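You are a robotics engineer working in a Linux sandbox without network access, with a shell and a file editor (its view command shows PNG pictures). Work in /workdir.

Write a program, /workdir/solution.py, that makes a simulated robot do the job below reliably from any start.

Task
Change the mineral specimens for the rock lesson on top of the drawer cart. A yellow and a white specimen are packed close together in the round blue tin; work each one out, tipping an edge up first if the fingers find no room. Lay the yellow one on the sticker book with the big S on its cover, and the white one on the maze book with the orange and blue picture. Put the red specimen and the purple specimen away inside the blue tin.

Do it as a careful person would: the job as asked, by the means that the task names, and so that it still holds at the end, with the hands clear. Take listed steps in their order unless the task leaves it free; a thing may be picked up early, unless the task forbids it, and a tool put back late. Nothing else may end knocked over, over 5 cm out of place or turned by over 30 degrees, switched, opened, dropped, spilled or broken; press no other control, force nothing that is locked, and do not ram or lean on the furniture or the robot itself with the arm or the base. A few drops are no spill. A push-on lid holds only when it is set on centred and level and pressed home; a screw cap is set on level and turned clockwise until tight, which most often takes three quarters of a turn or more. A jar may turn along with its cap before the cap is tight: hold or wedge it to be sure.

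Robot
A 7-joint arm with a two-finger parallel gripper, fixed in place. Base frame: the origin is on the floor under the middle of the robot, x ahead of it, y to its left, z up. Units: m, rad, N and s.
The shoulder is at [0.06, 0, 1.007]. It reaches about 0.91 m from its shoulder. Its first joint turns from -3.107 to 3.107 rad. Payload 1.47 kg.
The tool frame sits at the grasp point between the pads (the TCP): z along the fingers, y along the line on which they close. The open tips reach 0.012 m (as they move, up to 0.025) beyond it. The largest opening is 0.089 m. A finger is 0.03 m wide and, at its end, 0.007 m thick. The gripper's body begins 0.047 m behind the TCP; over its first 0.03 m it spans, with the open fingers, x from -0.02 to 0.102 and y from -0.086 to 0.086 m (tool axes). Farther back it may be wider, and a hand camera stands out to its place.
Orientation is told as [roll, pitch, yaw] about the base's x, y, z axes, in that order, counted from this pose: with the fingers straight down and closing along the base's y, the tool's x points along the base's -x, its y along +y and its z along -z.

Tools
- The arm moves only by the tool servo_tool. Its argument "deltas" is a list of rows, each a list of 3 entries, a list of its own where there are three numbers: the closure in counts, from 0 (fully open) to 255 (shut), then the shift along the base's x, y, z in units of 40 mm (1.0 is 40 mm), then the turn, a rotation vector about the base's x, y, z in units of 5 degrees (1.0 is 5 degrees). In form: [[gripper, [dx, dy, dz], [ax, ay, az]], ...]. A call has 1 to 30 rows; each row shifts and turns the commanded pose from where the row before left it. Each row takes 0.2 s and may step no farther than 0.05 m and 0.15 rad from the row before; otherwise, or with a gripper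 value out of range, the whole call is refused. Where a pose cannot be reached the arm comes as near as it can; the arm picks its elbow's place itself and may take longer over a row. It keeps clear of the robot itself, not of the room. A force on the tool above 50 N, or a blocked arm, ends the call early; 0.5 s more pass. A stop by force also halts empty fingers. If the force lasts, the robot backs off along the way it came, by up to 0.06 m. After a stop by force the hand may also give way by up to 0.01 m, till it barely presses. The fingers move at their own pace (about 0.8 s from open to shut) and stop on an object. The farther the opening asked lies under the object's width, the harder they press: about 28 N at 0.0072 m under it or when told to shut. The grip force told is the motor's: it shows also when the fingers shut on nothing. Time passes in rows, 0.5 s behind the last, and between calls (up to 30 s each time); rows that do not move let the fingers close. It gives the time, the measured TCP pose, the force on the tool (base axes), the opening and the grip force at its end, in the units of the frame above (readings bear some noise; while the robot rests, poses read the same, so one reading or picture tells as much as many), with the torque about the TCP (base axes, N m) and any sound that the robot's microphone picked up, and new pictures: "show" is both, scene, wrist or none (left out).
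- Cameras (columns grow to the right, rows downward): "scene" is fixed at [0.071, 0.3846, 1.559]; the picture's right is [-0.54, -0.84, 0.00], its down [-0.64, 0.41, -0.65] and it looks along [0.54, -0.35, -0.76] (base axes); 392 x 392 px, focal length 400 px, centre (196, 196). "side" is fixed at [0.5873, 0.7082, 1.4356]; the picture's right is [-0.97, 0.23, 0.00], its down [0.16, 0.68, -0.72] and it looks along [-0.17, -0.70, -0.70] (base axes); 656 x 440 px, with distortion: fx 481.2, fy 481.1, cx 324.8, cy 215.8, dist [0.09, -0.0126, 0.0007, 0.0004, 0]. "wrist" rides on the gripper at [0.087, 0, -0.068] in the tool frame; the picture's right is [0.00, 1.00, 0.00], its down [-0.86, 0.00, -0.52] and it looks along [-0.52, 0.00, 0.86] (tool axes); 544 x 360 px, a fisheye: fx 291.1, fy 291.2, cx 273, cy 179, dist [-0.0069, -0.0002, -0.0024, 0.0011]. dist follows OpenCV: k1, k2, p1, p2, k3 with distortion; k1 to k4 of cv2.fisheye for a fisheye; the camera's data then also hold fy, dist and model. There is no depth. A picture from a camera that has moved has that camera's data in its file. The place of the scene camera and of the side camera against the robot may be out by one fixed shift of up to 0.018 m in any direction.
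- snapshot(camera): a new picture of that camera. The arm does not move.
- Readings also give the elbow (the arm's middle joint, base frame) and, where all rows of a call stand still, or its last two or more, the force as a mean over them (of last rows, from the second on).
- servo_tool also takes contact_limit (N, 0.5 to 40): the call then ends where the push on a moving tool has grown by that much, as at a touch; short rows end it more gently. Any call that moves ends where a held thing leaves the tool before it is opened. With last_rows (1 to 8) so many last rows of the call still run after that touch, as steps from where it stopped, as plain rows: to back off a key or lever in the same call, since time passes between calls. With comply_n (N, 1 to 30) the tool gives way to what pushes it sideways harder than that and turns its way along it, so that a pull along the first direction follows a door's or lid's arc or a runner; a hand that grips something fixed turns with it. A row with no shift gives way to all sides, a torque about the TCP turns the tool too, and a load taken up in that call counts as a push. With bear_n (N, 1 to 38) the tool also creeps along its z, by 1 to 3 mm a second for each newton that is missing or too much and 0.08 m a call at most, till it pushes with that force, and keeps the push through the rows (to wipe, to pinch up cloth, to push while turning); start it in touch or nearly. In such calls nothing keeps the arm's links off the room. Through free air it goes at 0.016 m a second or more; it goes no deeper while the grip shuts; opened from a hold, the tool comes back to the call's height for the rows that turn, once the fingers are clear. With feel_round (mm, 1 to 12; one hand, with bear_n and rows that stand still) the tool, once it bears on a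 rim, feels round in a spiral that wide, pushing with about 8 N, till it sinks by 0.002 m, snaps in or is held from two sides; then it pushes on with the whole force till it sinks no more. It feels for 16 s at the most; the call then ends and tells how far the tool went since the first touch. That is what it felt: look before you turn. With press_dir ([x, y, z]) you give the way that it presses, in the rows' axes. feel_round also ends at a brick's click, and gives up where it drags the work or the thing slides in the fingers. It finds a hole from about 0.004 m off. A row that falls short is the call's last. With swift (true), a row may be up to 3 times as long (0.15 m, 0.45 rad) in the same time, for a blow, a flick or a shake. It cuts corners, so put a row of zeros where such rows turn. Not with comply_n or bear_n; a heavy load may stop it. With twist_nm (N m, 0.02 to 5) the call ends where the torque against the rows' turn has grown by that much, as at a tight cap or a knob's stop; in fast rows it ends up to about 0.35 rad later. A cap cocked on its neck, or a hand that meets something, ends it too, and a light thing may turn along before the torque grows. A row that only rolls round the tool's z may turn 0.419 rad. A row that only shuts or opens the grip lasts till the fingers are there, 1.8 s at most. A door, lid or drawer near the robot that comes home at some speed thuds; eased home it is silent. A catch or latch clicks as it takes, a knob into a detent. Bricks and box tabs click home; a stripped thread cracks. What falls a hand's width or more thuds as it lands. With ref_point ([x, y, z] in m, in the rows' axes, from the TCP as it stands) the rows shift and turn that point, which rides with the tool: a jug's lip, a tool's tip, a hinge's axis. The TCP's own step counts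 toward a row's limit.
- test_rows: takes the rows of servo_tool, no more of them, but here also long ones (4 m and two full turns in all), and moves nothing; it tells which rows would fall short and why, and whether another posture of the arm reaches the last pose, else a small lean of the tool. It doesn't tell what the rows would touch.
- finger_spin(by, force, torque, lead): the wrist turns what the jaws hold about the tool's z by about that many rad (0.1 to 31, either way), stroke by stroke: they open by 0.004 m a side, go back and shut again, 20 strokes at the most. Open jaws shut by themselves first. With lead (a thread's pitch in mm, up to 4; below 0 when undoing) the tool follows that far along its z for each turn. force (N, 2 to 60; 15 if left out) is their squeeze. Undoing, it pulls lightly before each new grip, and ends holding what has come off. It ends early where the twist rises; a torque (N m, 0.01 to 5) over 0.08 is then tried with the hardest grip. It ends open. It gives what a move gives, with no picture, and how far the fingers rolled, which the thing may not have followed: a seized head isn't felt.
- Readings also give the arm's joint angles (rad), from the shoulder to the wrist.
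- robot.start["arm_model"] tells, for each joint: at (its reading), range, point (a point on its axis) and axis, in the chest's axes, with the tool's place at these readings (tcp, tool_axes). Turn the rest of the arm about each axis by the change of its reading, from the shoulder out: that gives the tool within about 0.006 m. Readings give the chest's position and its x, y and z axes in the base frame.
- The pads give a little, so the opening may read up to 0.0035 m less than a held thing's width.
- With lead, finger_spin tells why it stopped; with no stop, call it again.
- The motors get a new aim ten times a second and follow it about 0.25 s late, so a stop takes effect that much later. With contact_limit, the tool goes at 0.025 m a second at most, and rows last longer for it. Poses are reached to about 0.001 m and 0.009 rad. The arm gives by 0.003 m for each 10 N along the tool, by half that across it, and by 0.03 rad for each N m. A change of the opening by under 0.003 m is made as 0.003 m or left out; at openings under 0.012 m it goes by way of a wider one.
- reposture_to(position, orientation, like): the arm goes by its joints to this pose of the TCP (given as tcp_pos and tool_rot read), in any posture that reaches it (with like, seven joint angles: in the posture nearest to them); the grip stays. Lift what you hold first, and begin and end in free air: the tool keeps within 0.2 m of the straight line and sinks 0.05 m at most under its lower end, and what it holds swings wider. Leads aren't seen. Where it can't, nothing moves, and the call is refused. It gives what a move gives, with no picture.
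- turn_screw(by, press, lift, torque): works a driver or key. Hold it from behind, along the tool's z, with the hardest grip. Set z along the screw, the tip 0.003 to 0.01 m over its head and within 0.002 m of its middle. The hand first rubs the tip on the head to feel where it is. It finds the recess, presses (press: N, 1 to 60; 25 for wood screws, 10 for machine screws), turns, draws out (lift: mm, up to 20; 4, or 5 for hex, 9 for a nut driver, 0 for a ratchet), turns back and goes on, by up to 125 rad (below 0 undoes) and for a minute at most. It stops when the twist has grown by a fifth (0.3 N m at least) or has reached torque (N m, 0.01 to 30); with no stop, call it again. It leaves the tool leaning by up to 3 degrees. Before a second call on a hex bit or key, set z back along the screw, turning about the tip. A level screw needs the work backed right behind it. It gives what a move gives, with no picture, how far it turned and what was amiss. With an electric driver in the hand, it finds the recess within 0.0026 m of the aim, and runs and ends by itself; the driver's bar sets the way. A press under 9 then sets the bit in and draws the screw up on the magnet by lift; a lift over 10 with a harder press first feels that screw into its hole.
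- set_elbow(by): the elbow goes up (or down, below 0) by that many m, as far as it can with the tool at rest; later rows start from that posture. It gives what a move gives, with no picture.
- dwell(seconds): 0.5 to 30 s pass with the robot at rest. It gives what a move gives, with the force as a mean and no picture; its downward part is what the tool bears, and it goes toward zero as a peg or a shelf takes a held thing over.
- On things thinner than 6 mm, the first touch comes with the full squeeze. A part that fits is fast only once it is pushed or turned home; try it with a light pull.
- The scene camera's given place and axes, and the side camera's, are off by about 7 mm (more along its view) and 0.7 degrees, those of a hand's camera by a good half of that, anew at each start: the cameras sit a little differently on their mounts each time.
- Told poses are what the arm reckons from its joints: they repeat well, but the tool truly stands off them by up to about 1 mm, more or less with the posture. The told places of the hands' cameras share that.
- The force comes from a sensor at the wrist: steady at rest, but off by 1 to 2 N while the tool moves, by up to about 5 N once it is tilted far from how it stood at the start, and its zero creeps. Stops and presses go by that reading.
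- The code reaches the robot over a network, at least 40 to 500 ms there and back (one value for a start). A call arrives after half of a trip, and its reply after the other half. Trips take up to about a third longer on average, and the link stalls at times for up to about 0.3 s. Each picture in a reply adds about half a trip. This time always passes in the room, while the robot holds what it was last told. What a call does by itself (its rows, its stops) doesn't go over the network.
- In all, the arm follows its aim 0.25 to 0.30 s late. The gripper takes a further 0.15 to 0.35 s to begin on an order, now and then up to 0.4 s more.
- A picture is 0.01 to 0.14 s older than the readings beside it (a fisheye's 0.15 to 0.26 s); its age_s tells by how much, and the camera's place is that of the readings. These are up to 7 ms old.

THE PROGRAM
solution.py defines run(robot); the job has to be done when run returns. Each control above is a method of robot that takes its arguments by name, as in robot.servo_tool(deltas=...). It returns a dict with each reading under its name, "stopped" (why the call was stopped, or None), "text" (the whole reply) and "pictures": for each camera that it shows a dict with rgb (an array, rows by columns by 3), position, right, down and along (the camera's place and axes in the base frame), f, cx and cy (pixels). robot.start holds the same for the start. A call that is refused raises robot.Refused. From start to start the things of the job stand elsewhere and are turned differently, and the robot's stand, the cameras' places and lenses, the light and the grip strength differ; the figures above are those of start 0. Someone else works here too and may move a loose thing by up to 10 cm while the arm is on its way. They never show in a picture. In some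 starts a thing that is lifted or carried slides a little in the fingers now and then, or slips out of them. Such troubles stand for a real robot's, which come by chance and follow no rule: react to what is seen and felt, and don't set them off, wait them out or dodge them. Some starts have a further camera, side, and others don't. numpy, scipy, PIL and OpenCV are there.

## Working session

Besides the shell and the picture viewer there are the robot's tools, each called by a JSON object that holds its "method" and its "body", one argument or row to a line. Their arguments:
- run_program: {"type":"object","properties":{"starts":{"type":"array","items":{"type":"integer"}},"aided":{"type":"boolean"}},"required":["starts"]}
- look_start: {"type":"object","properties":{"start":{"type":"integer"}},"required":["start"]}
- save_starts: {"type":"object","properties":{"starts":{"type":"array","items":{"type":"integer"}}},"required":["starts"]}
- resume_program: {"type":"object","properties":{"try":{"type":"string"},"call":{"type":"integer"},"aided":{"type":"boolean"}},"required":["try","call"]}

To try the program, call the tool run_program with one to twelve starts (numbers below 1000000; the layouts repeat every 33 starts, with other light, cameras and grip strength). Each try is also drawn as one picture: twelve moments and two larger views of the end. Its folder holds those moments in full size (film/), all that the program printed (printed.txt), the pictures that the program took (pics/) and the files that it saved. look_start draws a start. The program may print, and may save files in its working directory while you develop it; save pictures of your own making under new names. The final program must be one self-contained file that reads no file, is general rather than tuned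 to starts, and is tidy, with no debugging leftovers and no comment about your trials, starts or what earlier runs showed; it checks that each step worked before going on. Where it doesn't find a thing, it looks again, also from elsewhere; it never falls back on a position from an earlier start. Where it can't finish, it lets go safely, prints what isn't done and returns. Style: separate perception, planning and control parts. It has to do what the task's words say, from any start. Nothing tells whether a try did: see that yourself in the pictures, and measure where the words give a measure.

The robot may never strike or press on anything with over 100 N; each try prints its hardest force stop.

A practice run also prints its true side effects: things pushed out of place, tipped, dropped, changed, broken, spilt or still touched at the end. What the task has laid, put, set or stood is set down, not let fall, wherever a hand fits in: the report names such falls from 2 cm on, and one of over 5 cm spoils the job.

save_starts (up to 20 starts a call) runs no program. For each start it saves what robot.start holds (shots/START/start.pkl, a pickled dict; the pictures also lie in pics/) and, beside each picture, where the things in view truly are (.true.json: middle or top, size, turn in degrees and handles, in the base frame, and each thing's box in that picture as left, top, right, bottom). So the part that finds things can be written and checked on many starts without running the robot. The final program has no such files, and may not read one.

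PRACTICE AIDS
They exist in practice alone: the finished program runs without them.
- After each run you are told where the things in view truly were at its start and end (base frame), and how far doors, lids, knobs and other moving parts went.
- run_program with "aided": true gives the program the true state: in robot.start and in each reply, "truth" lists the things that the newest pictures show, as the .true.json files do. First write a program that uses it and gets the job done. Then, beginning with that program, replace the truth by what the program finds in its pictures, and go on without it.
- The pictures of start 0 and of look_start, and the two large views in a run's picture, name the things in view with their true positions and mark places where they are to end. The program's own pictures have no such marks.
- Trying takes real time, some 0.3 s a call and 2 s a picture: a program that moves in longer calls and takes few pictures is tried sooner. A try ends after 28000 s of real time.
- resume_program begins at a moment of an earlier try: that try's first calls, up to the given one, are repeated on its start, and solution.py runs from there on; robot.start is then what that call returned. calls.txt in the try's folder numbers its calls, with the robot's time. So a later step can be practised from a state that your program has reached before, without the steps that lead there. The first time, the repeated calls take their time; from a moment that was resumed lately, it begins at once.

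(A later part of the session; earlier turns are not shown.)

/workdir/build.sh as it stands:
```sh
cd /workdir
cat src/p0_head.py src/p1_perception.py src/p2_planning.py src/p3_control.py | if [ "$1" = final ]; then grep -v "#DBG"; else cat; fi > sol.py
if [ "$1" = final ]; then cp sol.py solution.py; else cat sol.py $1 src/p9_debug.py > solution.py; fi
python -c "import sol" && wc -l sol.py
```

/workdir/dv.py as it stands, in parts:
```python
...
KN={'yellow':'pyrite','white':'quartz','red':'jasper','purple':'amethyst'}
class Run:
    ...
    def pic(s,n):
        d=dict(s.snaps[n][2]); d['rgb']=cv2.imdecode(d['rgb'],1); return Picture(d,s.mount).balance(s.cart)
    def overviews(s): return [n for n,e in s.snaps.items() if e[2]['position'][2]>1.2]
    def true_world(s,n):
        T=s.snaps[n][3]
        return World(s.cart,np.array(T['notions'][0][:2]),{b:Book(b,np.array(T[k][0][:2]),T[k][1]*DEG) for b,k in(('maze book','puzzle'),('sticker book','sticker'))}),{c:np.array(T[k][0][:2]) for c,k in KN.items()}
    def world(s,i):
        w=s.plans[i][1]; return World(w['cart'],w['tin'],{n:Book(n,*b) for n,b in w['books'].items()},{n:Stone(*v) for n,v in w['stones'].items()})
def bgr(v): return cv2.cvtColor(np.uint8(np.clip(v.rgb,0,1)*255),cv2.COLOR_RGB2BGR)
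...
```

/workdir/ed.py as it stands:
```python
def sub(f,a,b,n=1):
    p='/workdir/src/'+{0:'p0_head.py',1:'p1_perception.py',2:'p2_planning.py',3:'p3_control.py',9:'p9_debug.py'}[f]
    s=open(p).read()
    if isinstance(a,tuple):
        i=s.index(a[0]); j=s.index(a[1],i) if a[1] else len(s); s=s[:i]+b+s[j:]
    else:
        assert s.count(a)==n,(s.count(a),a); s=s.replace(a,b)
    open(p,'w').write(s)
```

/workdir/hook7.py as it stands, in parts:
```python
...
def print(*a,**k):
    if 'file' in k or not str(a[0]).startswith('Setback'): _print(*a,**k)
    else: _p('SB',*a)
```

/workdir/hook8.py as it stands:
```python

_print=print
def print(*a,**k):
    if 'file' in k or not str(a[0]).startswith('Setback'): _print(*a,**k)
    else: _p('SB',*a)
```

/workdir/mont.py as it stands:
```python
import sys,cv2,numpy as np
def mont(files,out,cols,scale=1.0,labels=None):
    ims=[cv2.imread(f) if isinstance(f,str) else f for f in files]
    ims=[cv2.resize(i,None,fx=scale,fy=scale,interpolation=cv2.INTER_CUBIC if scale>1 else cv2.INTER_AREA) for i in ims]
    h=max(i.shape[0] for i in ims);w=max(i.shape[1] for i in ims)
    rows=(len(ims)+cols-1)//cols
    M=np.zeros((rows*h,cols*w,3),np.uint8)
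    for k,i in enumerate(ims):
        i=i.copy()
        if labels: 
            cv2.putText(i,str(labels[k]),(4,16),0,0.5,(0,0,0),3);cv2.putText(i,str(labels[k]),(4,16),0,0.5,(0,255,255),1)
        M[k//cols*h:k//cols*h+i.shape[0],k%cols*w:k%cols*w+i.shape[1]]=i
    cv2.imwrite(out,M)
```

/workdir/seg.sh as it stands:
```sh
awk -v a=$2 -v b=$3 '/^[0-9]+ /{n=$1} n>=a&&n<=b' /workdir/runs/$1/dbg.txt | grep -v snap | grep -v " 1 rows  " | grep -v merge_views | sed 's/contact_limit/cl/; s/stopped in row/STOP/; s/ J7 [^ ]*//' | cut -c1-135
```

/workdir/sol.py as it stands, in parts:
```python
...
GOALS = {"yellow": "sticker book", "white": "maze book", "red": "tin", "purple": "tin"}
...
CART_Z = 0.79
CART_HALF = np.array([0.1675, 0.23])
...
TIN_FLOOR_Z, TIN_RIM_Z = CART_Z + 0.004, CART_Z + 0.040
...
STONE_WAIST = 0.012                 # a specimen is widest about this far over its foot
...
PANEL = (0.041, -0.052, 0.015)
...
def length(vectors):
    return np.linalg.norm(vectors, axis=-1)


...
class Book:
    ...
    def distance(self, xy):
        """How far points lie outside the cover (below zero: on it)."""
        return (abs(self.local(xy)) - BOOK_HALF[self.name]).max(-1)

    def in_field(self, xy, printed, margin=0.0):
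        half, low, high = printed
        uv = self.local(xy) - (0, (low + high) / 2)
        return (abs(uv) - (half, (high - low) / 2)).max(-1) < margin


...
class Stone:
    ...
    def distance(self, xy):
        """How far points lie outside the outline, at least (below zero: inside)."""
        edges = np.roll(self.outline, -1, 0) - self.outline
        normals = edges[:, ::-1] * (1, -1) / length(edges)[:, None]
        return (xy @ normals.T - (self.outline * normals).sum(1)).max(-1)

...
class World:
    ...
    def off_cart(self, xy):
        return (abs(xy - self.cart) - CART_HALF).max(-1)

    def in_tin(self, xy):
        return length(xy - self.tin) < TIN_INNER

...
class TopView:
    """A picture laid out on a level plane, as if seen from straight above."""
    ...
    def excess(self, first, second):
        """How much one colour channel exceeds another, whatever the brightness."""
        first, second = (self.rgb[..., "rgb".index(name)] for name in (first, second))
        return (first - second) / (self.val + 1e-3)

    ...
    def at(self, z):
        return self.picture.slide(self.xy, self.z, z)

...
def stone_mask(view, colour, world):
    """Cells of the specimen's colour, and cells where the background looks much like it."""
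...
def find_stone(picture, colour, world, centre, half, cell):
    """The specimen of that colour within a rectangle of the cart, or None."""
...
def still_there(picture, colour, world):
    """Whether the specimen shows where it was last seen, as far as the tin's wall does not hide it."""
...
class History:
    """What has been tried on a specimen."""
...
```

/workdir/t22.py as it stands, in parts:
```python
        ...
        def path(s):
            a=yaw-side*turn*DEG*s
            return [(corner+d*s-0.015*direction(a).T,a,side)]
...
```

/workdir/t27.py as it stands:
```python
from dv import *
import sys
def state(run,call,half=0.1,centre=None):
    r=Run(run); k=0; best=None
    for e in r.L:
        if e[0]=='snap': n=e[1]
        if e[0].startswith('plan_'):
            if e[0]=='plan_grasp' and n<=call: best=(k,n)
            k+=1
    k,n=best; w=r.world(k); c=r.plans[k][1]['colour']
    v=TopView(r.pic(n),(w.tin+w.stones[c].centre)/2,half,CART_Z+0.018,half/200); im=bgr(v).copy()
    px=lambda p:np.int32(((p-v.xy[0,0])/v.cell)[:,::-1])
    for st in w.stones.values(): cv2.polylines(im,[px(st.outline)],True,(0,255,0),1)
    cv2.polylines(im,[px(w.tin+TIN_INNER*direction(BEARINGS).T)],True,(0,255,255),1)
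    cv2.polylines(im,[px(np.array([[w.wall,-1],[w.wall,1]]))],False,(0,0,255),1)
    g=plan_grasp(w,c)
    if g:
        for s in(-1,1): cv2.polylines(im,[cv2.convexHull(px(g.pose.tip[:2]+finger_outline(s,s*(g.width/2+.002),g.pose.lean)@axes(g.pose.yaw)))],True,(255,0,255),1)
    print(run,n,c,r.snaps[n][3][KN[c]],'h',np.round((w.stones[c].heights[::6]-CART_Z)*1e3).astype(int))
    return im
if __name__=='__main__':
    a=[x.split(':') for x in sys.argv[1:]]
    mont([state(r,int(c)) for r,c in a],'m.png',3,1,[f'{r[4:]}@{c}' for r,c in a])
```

```bash
cd /workdir && python rep5.py 039; sh seg.sh 039_start106 196 205; sh seg.sh 039_start114 66 76; sh seg.sh 039_start114 104 128 | tail -14; cat > t35.py <<'E'
from t27 import *
ims=[]
r=Run('039_start106'); n=max(k for k in r.snaps if k<=204); ims.append(cv2.imdecode(r.snaps[n][2]['rgb'],1)[...,::-1].copy())
r=Run('039_start114'); n=r.overviews()[-1]; ims.append(cv2.imdecode(r.snaps[n][2]['rgb'],1)[...,::-1].copy()); print(r.cart)
k=[m for m in r.snaps if m>n][1]; ims.append(cv2.imdecode(r.snaps[k][2]['rgb'],1)[...,::-1].copy())
im=np.zeros_like(ims[0]); im[:360,:360]=cv2.resize(state('039_start110',366),(360,360)); ims.append(im)
mont(ims,'m.png',2)
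E
python t35.py
```

```text
039_start106 125 y rel [-15  33] finger [4 1] yaw -75 lean 0 pull [ 10 -32] moved [  4 -10   0] tilt 154 154 tin [ 0 -1] 8456 8382s 8386
039_start106 271 w rel [  79 -103] finger [3 1] yaw 0 lean 14 pull [-33  -7] moved [-16 -10   1] tilt 0 64 tin [0 0] 8458s 8381
039_start110 98 y rel [-83  38] finger [8 0] yaw -15 lean 0 pull [-31  14] moved [-24  11  -1] tilt 168 167 tin [0 0] 8454 8361s 8356
039_start110 366 w rel [ 0 26] finger [-3  5] yaw 0 lean 10 pull [ -4 -34] moved [ -1 -35   0] tilt 152 152 tin [ -2 -32] 8452 8452s 845
039_start111 170 w rel [15  5] finger [-210  170] yaw -75 lean 0 pull [-6 17] moved [0 0 0] tilt 0 0 tin [0 0] 8444 8323s 8207
197 t 405.7 3 rows  [0.6616, -0.043, 0.8816] [  0  26 -90] g 0 0.0888 0.1 [-0.9, -0.2, -0.8]                                           
  * plan_grasp ['white'] -> Grasp(Pose([0.713  0.036  0.7941] yaw -25 lean 12) in 0 open 0.0533 w 0.0373 cost 4.10) 0.3s
  * in_the_way ['white'] -> None 0.0s
  * plan_swinging ['white'] -> None 0.0s
200 t 410.5 2 rows  [0.6616, -0.0428, 0.8816] [  0  26 -90] g 102 0.0535 0.1 [-1.0, -0.2, -0.8]                                        
201 t 413.7 11 rows  [0.7015, 0.0381, 0.8837] [  0 -12 -25] g 102 0.0535 0.0 [-0.7, -1.2, 0.3]                                         
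202 t 419.4 23 rows {'cl': 3.5} [0.7077, 0.0385, 0.8162] [  0 -12 -25] g 102 0.0535 0.0 [-0.8, -0.8, -0.4]                             
  * still_there ['white'] -> False 0.0s
SB Setback: the fingers did not come upon the white specimen.
205 t 423.6 6 rows  [0.7003, 0.0385, 0.8825] [  0 -12 -25] g 102 0.0535 0.0 [-1.0, -0.9, -0.5]                                         
  * still_there ['white'] -> True 0.0s
68 t 99.6 2 rows {'cl': 3.5} [0.5391, 0.1705, 0.8204] [0 0 5] g 142 0.0388 0.0 [-0.5, 0.4, 0.4]                                        
69 t 101.3 2 rows  [0.5391, 0.1706, 0.8205] [0 0 5] g 164 0.0353 18.0 [-0.5, 0.5, 0.2]                                                 
      truth quartz [0.541, 0.171, 0.808] 178.0 0
70 t 102.8 4 rows  [0.5393, 0.1704, 0.8293] [0 0 5] g 164 0.0353 18.4 [-0.2, 0.5, -0.2]                                                
      truth quartz [0.541, 0.171, 0.817] 178.0 0
  * plan_placing ['white', 'cart'] -> Pose([0.5409 0.2779 0.792 ] yaw 5 lean 0) 0.2s
RIGDROP white 8
71 t 106.1 12 rows  [0.5402, 0.2783, 0.8702] [0 0 5] g 164 0.0399 0.1 [0.0, 0.4, 0.4]                                                  
      truth quartz [0.652, 0.354, 0.804] 67.0 76
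72 t 108.0 2 rows  [0.5401, 0.2781, 0.8702] [0 0 5] g 164 0.0319 0.1 [-0.3, 0.5, 0.4]                                                  
SB Setback: the white specimen slipped out of the fingers.
73 t 109.2 2 rows  [0.5398, 0.2775, 0.8841] [0 0 5] g 164 0.0319 0.0 [-0.4, 0.5, 0.4]                                                  
74 t 112.0 10 rows  [0.3946, 0.1646, 1.1806] [0 0 0] g 0 0.0889 0.2 [-0.3, 0.4, 0.8]                                                   
      truth pyrite [0.492, 0.175, 0.813] 104.0 0
  * plan_placing ['yellow', 'sticker book'] -> Pose([0.373  0.2906 0.798 ] yaw -85 lean 0) 0.1s
RIGDROP yellow 7
113 t 160.6 11 rows  [0.4286, 0.2362, 0.868] [  0   0 -85] g 177 0.0357 0.0 [-0.7, 0.6, 0.5]                                           
      truth pyrite [0.441, 0.21, 0.801] 172.0 0
      truth notions [0.548, 0.142, 0.81] -175.0 0
114 t 162.1 2 rows  [0.4287, 0.236, 0.868] [  0   0 -85] g 177 0.0274 0.0 [-0.5, 0.4, 0.6]                                             
SB Setback: the yellow specimen slipped out of the fingers.
115 t 163.2 2 rows  [0.4289, 0.2361, 0.8844] [  0   0 -85] g 177 0.0277 0.0 [-0.1, 0.6, 0.5]                                           
116 t 166.5 12 rows  [0.3947, 0.1653, 1.181] [0 0 0] g 0 0.0889 0.0 [-0.4, 0.3, 0.8]                                                   
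119 t 172.3 13 rows  [0.5448, 0.079, 0.9898] [  0  17 -90] g 0 0.0889 0.0 [-0.4, 0.8, 0.8]                                             
122 t 175.9 4 rows  [0.5485, 0.2164, 0.9898] [  0  17 -90] g 0 0.0889 0.1 [-0.7, 0.5, 1.1]                                             
125 t 179.7 5 rows  [0.3895, 0.2163, 0.9892] [  0  17 -90] g 0 0.0889 0.2 [-0.5, 0.5, 0.6]                                             
128 t 183.2 7 rows  [0.389, -0.0142, 0.9897] [  0  17 -90] g 0 0.0889 0.0 [-0.2, 0.8, 0.7]                                             
[0.473 0.165]
039_start110 366 white ([0.7, 0.15, 0.803], -134.0, 152) h [21 29 29 30 30 20  8  7  9  9 12 13 13 20 20]
```

View /workdir/m.png

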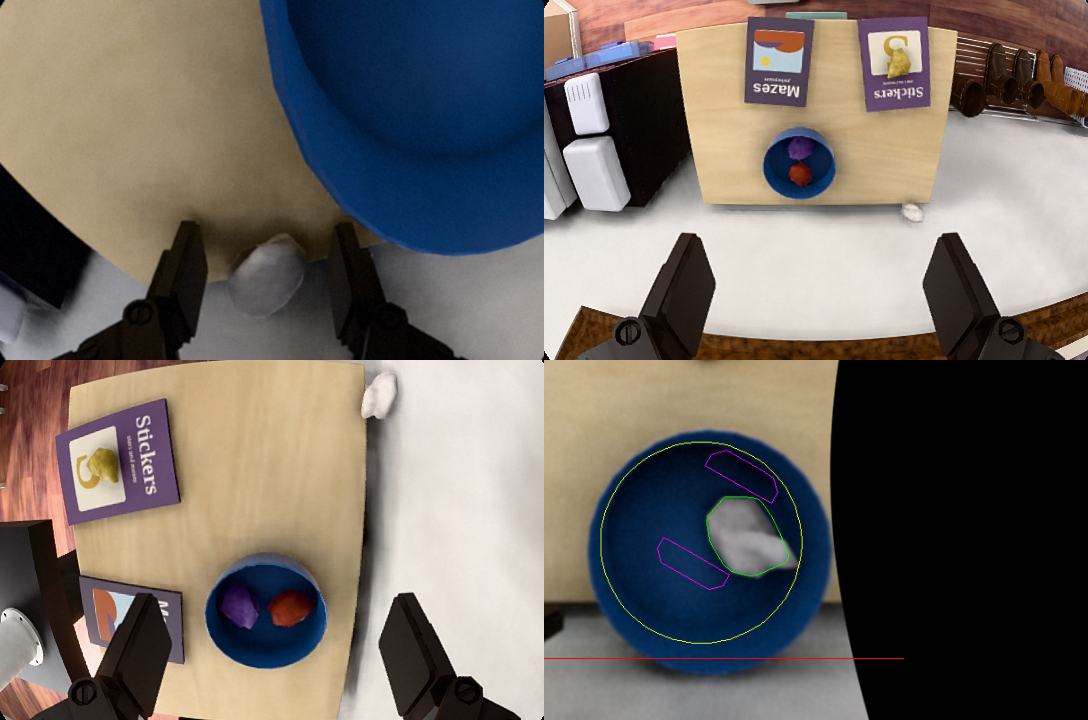

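```bash
cd /workdir && sh seg.sh 039_start111 140 172 | grep -v "rows  " | cut -c1-125; cat > t36.py <<'E'
from t27 import *
r=Run('039_start111'); ims=[]
print(r.overviews())
for n in [m for m in r.overviews() if m<170][-2:]+[m for m in r.snaps if m<170][-1:]:
    w=r.true_world(n); T=w.stones['white']; w.stones={}; p=r.pic(n)
    v=TopView(p,w.cart,CART_HALF+0.03,TIN_FLOOR_Z+STONE_WAIST,0.0012); im=bgr(v).copy(); m,al=stone_mask(v,'white',w)
    cs,_=cv2.findContours(np.uint8(m),cv2.RETR_LIST,cv2.CHAIN_APPROX_NONE); cv2.drawContours(im,cs,-1,(0,255,0),1); ims.append(im)
    s=find_stone(p,'white',w,w.cart,CART_HALF+0.03,0.0015); print(n,T,s and s.centre)
mont(ims,'m.png',3)
E
python t36.py
```

```text
      truth pyrite [0.495, 0.228, 0.81] 59.0 0
  * plan_placing ['yellow', 'sticker book'] -> Pose([0.4149 0.3211 0.797 ] yaw -130 lean 0) 0.1s
      truth pyrite [0.413, 0.321, 0.819] 59.0 0
  * goal_in_place ['sticker book'] -> True 0.0s
146 t 221.8 3 rows {'cl': 3.5} [0.4147, 0.3206, 0.8242] [   0    0 -130] g 177 0.0313 16.2 [-0.3, -0.2, -1.0]                
      truth pyrite [0.413, 0.321, 0.811] 59.0 0
147 t 224.2 14 rows {'cl': 3.5} [0.4151, 0.3211, 0.8205] [   0    0 -130] g 177 0.0313 15.9 [-0.1, 0.0, -0.1] STOP 9: the for
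      truth pyrite [0.414, 0.321, 0.807] 59.0 0
      truth pyrite [0.414, 0.321, 0.807] 60.0 0
  * plan_grasp ['white'] -> Grasp(Pose([0.3885 0.3444 0.798 ] yaw -35 lean 0) in 0 open 0.0793 w 0.0633 cost 11.84) 1.3s
  * in_the_way ['white'] -> None 0.0s
  * plan_swinging ['white'] -> None 0.0s
  * plan_tipping ['white'] -> Pose([0.3913 0.3395 0.7991] yaw -75 lean 0) [-0.0056  0.0171] 0.4s
[4, 20, 45, 80, 115, 152, 179, 201, 219, 237, 260, 298, 338, 370, 406, 441, 484, 516, 552, 564]Traceback (most recent call last):
  File "/workdir/t36.py", line 5, in <module>
    w=r.true_world(n); T=w.stones['white']; w.stones={}; p=r.pic(n)
                         ^^^^^^^^
AttributeError: 'tuple' object has no attribute 'stones'
```

View /workdir/m.png

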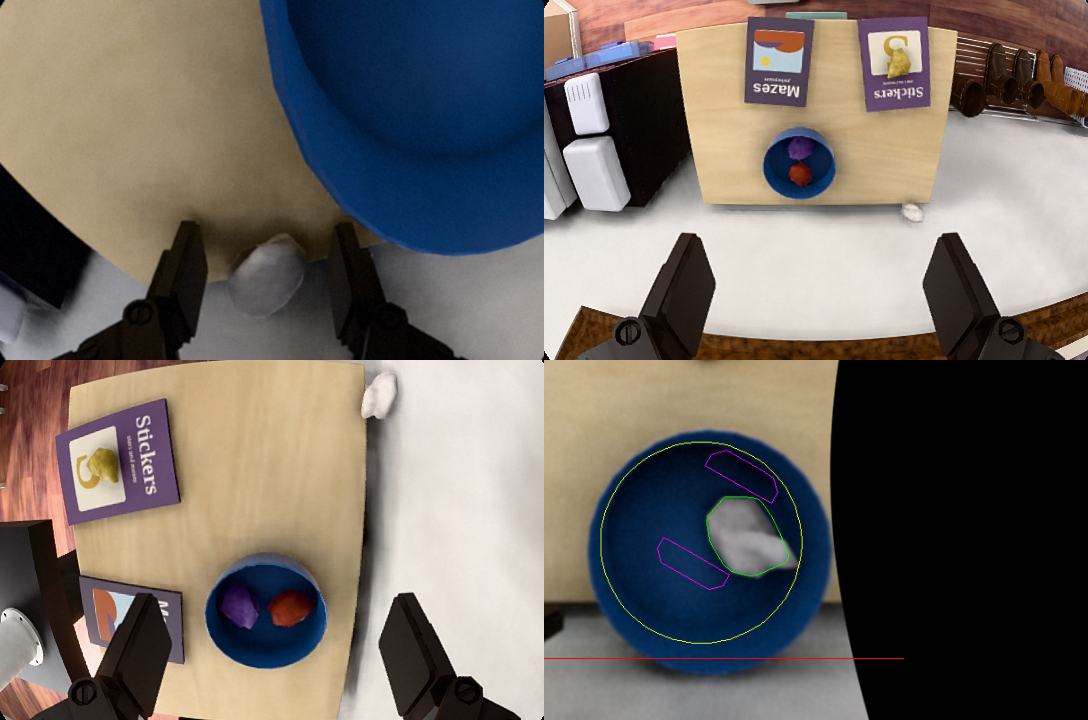

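```bash
cd /workdir && sed -i "s/w=r.true_world(n); T=w.stones\['white'\]; w.stones={};/w,T=r.true_world(n); T=T['white'];/" t36.py && python t36.py && cat > t37.py <<'E'
from dv import *
import os
for d in sorted(glob.glob('runs/03[89]_*')):
    if not os.path.exists(d+'/log.pkl'): continue
    r=Run(d[5:]); o=[]
    for n in r.snaps:
        e=r.snaps[n]
        if not 0.96<e[2]['position'][2]<1.0 or n<25: continue
        w,T=r.true_world(n); b=w.books['sticker book']
        if length(np.array(e[2]['position'][:2])-b.centre)>0.06: continue
        v=TopView(r.pic(n),b.centre,0.09,0.796,0.001); m=b.in_field(v.xy,PANEL,-0.003)&(v.sat<0.15)&(v.val>0.42)
        o.append('%.3f'%np.median(v.excess('g','b')[m]))
    n=r.overviews()[-1]; w,T=r.true_world(n); v=TopView(r.pic(n),T['white'],0.012,0.815,0.001)
    print(d[14:],*o[:3],'| stone',np.percentile(v.excess('g','b'),[50,90]).round(3))
E
python t37.py
```

```text
[4, 20, 45, 80, 115, 152, 179, 201, 219, 237, 260, 298, 338, 370, 406, 441, 484, 516, 552, 564]
115 [0.601 0.169] [0.60125295 0.16756348]
152 [0.601 0.169] [0.60111315 0.16766678]
167 [0.601 0.169] [0.6077183  0.15818484]
100 0.048 0.054 0.052 | stone [-0.005 -0.001]
101 0.064 0.063 0.071 | stone [0.018 0.022]
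102 0.056 0.068 0.055 | stone [0.011 0.019]
103 0.029 0.066 0.016 | stone [0.043 0.049]
104 0.055 0.069 0.059 | stone [0.022 0.024]
105 0.061 0.056 0.056 | stone [-0.     0.004]
79 0.049 0.057 0.053 | stone [-0.002  0.005]
82 0.054 0.058 0.050 | stone [-0.01  -0.007]
83 0.036 0.044 0.035 | stone [-0.015 -0.009]
84 0.052 0.064 0.050 | stone [-0.006 -0.001]
85 0.068 0.068 0.063 | stone [0.008 0.013]
99 0.071 0.064 0.063 | stone [0.005 0.009]
106 0.050 0.050 0.054 | stone [0.004 0.01 ]
107 0.057 0.063 0.058 | stone [0.    0.006]
108 0.063 0.073 0.063 | stone [-0.007  0.006]
109 0.051 0.056 0.053 | stone [-0.012  0.006]
110 0.057 0.062 0.063 | stone [-0.003  0.001]
111 0.029 0.027 0.034 | stone [-0.012  0.001]
113 0.053 0.054 0.049 | stone [-0.001  0.009]
114 0.056 0.057 0.052 | stone [0.007 0.013]
```

View /workdir/m.png

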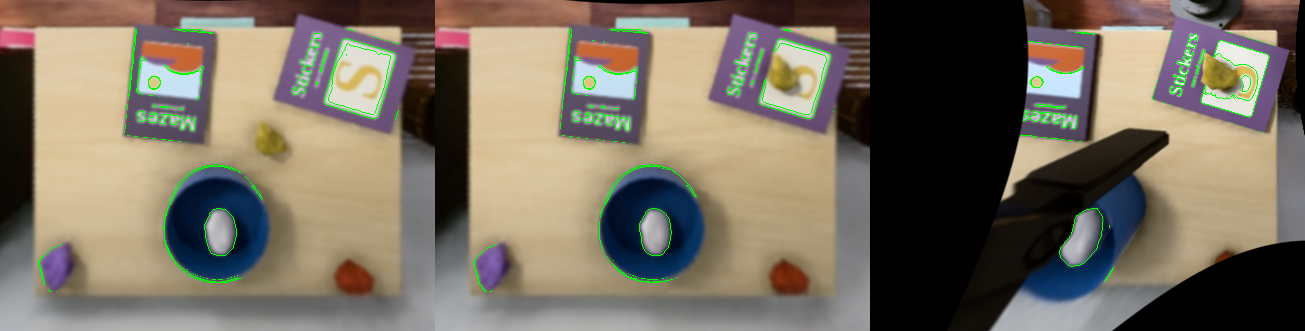

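```bash
cd /workdir && cat > e13.py <<'E'
from ed import sub
sub(3,'''        seen = []
        for colour in GOALS:
            stones = [find_stone''','''        nearby = [colour for colour, stone in world.stones.items() if length(stone.centre - spot) < 0.08]
        seen = []
        for colour in GOALS if at_tin else nearby:  # elsewhere a cover's print may pass for a specimen
            stones = [find_stone''')
sub(1,'''    """Whether the specimen shows where it was last seen, as far as the tin's wall does not hide it."""''',
'''    """Whether the specimen shows where it was last seen. Parts that the tin's wall hides,
    or that stand against the room beyond the cart, get the benefit of the doubt."""''')
sub(1,'''    shown, _ = stone_mask(view, colour, world)
    return (shown | hidden)[''','''    beyond = world.off_cart(view.at(CART_Z)) > -0.004
    shown, _ = stone_mask(view, colour, world)
    return (shown | hidden | beyond)[''')
sub(3,'''        arm, entry, failures = self.arm, grasp.entry, self.histories[colour].failures
''','''        arm, entry, history = self.arm, grasp.entry, self.histories[colour]
''')
sub(3,"            failures.append((entry.yaw, cost))","            history.failures.append((entry.yaw, cost))")
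sub(3,'''        failures.clear()
        self.held''','''        self.histories[colour] = History(history.attempts)
        self.held''')
sub(2,'''    """What has been tried on a specimen."""''','''    """What has been tried on a specimen: attempts in all, the rest since it was last held."""''')
E
python e13.py && sh build.sh hook8.py && cat > t38.py <<'E'
from dv import *
import os
# margin of still_there on all logged checks
for d in sorted(glob.glob('runs/03[3-9]_*')):
    if not os.path.exists(d+'/log.pkl'): continue
    r=Run(d[5:]); o=[]; k=-1; W={}
    for e in r.L:
        if e[0].startswith('plan_'): k+=1
        if e[0]=='snap': W[e[1]]=k
    for l in open(d+'/dbg.txt'):
        if ' snap ' in l: n=int(l.split()[0])
        if m:=re.search(r"still_there \['(\w+)'\] -> (\w+)",l):
            w=r.world(W[n]); c=m[1]; s=w.stones[c]; p=r.pic(n)
            v=TopView(p,s.centre,0.04,s.z+0.004,0.001); hid=w.in_tin(v.at(TIN_RIM_Z))!=w.in_tin(s.centre); be=w.off_cart(v.at(CART_Z))>-0.004
            f=(stone_mask(v,c,w)[0]|hid|be)[s.distance(v.xy)<-0.005].mean(); off=length(np.array(r.snaps[n][3][KN[c]][0][:2])-s.centre)
            if f<0.7 or off>0.012: o.append('%s@%d %.2f off%.0f'%(c[0],n,f,off*1e3))
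    if o: print(d[5:],*o)
E
python t38.py
```

```text
1340 sol.py
036_start73 r@89 0.60 off1
037_start75 r@125 0.00 off89
038_start83 r@115 0.15 off63
039_start107 r@254 0.49 off59
```

```bash
cd /workdir && sed -e "s/f=(stone_mask(v,c,w)\[0\]|hid|be)\[s.distance(v.xy)<-0.005\].mean();/ins=s.distance(v.xy)<-0.005; j=ins\&~hid\&~be; f=stone_mask(v,c,w)[0][j].mean() if j.any() else 1; c2='%.2f'%(j.sum()\/ins.sum());/" -e "s/(c\[0\],n,f,off\*1e3))/(c[0]+c2,n,f,off*1e3))/" t38.py > t39.py && python t39.py
```

```text
036_start73 r0.55@89 0.27 off1
037_start75 r1.00@125 0.00 off89
038_start83 r0.85@115 0.00 off63
039_start106 w0.67@293 0.65 off2
039_start107 r0.51@254 0.00 off59
039_start111 r0.37@393 0.27 off2 p0.51@507 0.64 off3 p0.42@539 0.41 off3
```

```bash
cd /workdir && cat > e14.py <<'E'
from ed import sub
sub(1,('def still_there','def goal_in_place'),'''def still_there(picture, colour, world):
    """Whether the specimen shows where it was last seen. Parts that the tin's wall hides,
    or that stand against the room beyond the cart, are not judged."""
    stone = world.stones[colour]
    view = TopView(picture, stone.centre, 0.04, stone.z + 0.004, 0.001)
    body = stone.distance(view.xy) < -0.005
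    hidden = world.in_tin(view.at(TIN_RIM_Z)) != world.in_tin(stone.centre)
    judged = body & ~hidden & (world.off_cart(view.at(CART_Z)) < -0.004)
    shown, _ = stone_mask(view, colour, world)
    return judged.sum() < 0.3 * body.sum() or shown[judged].mean() > 0.15


''')
E
python e14.py && sh build.sh hook8.py && cp -r src src_040
```

```text
1341 sol.py
```

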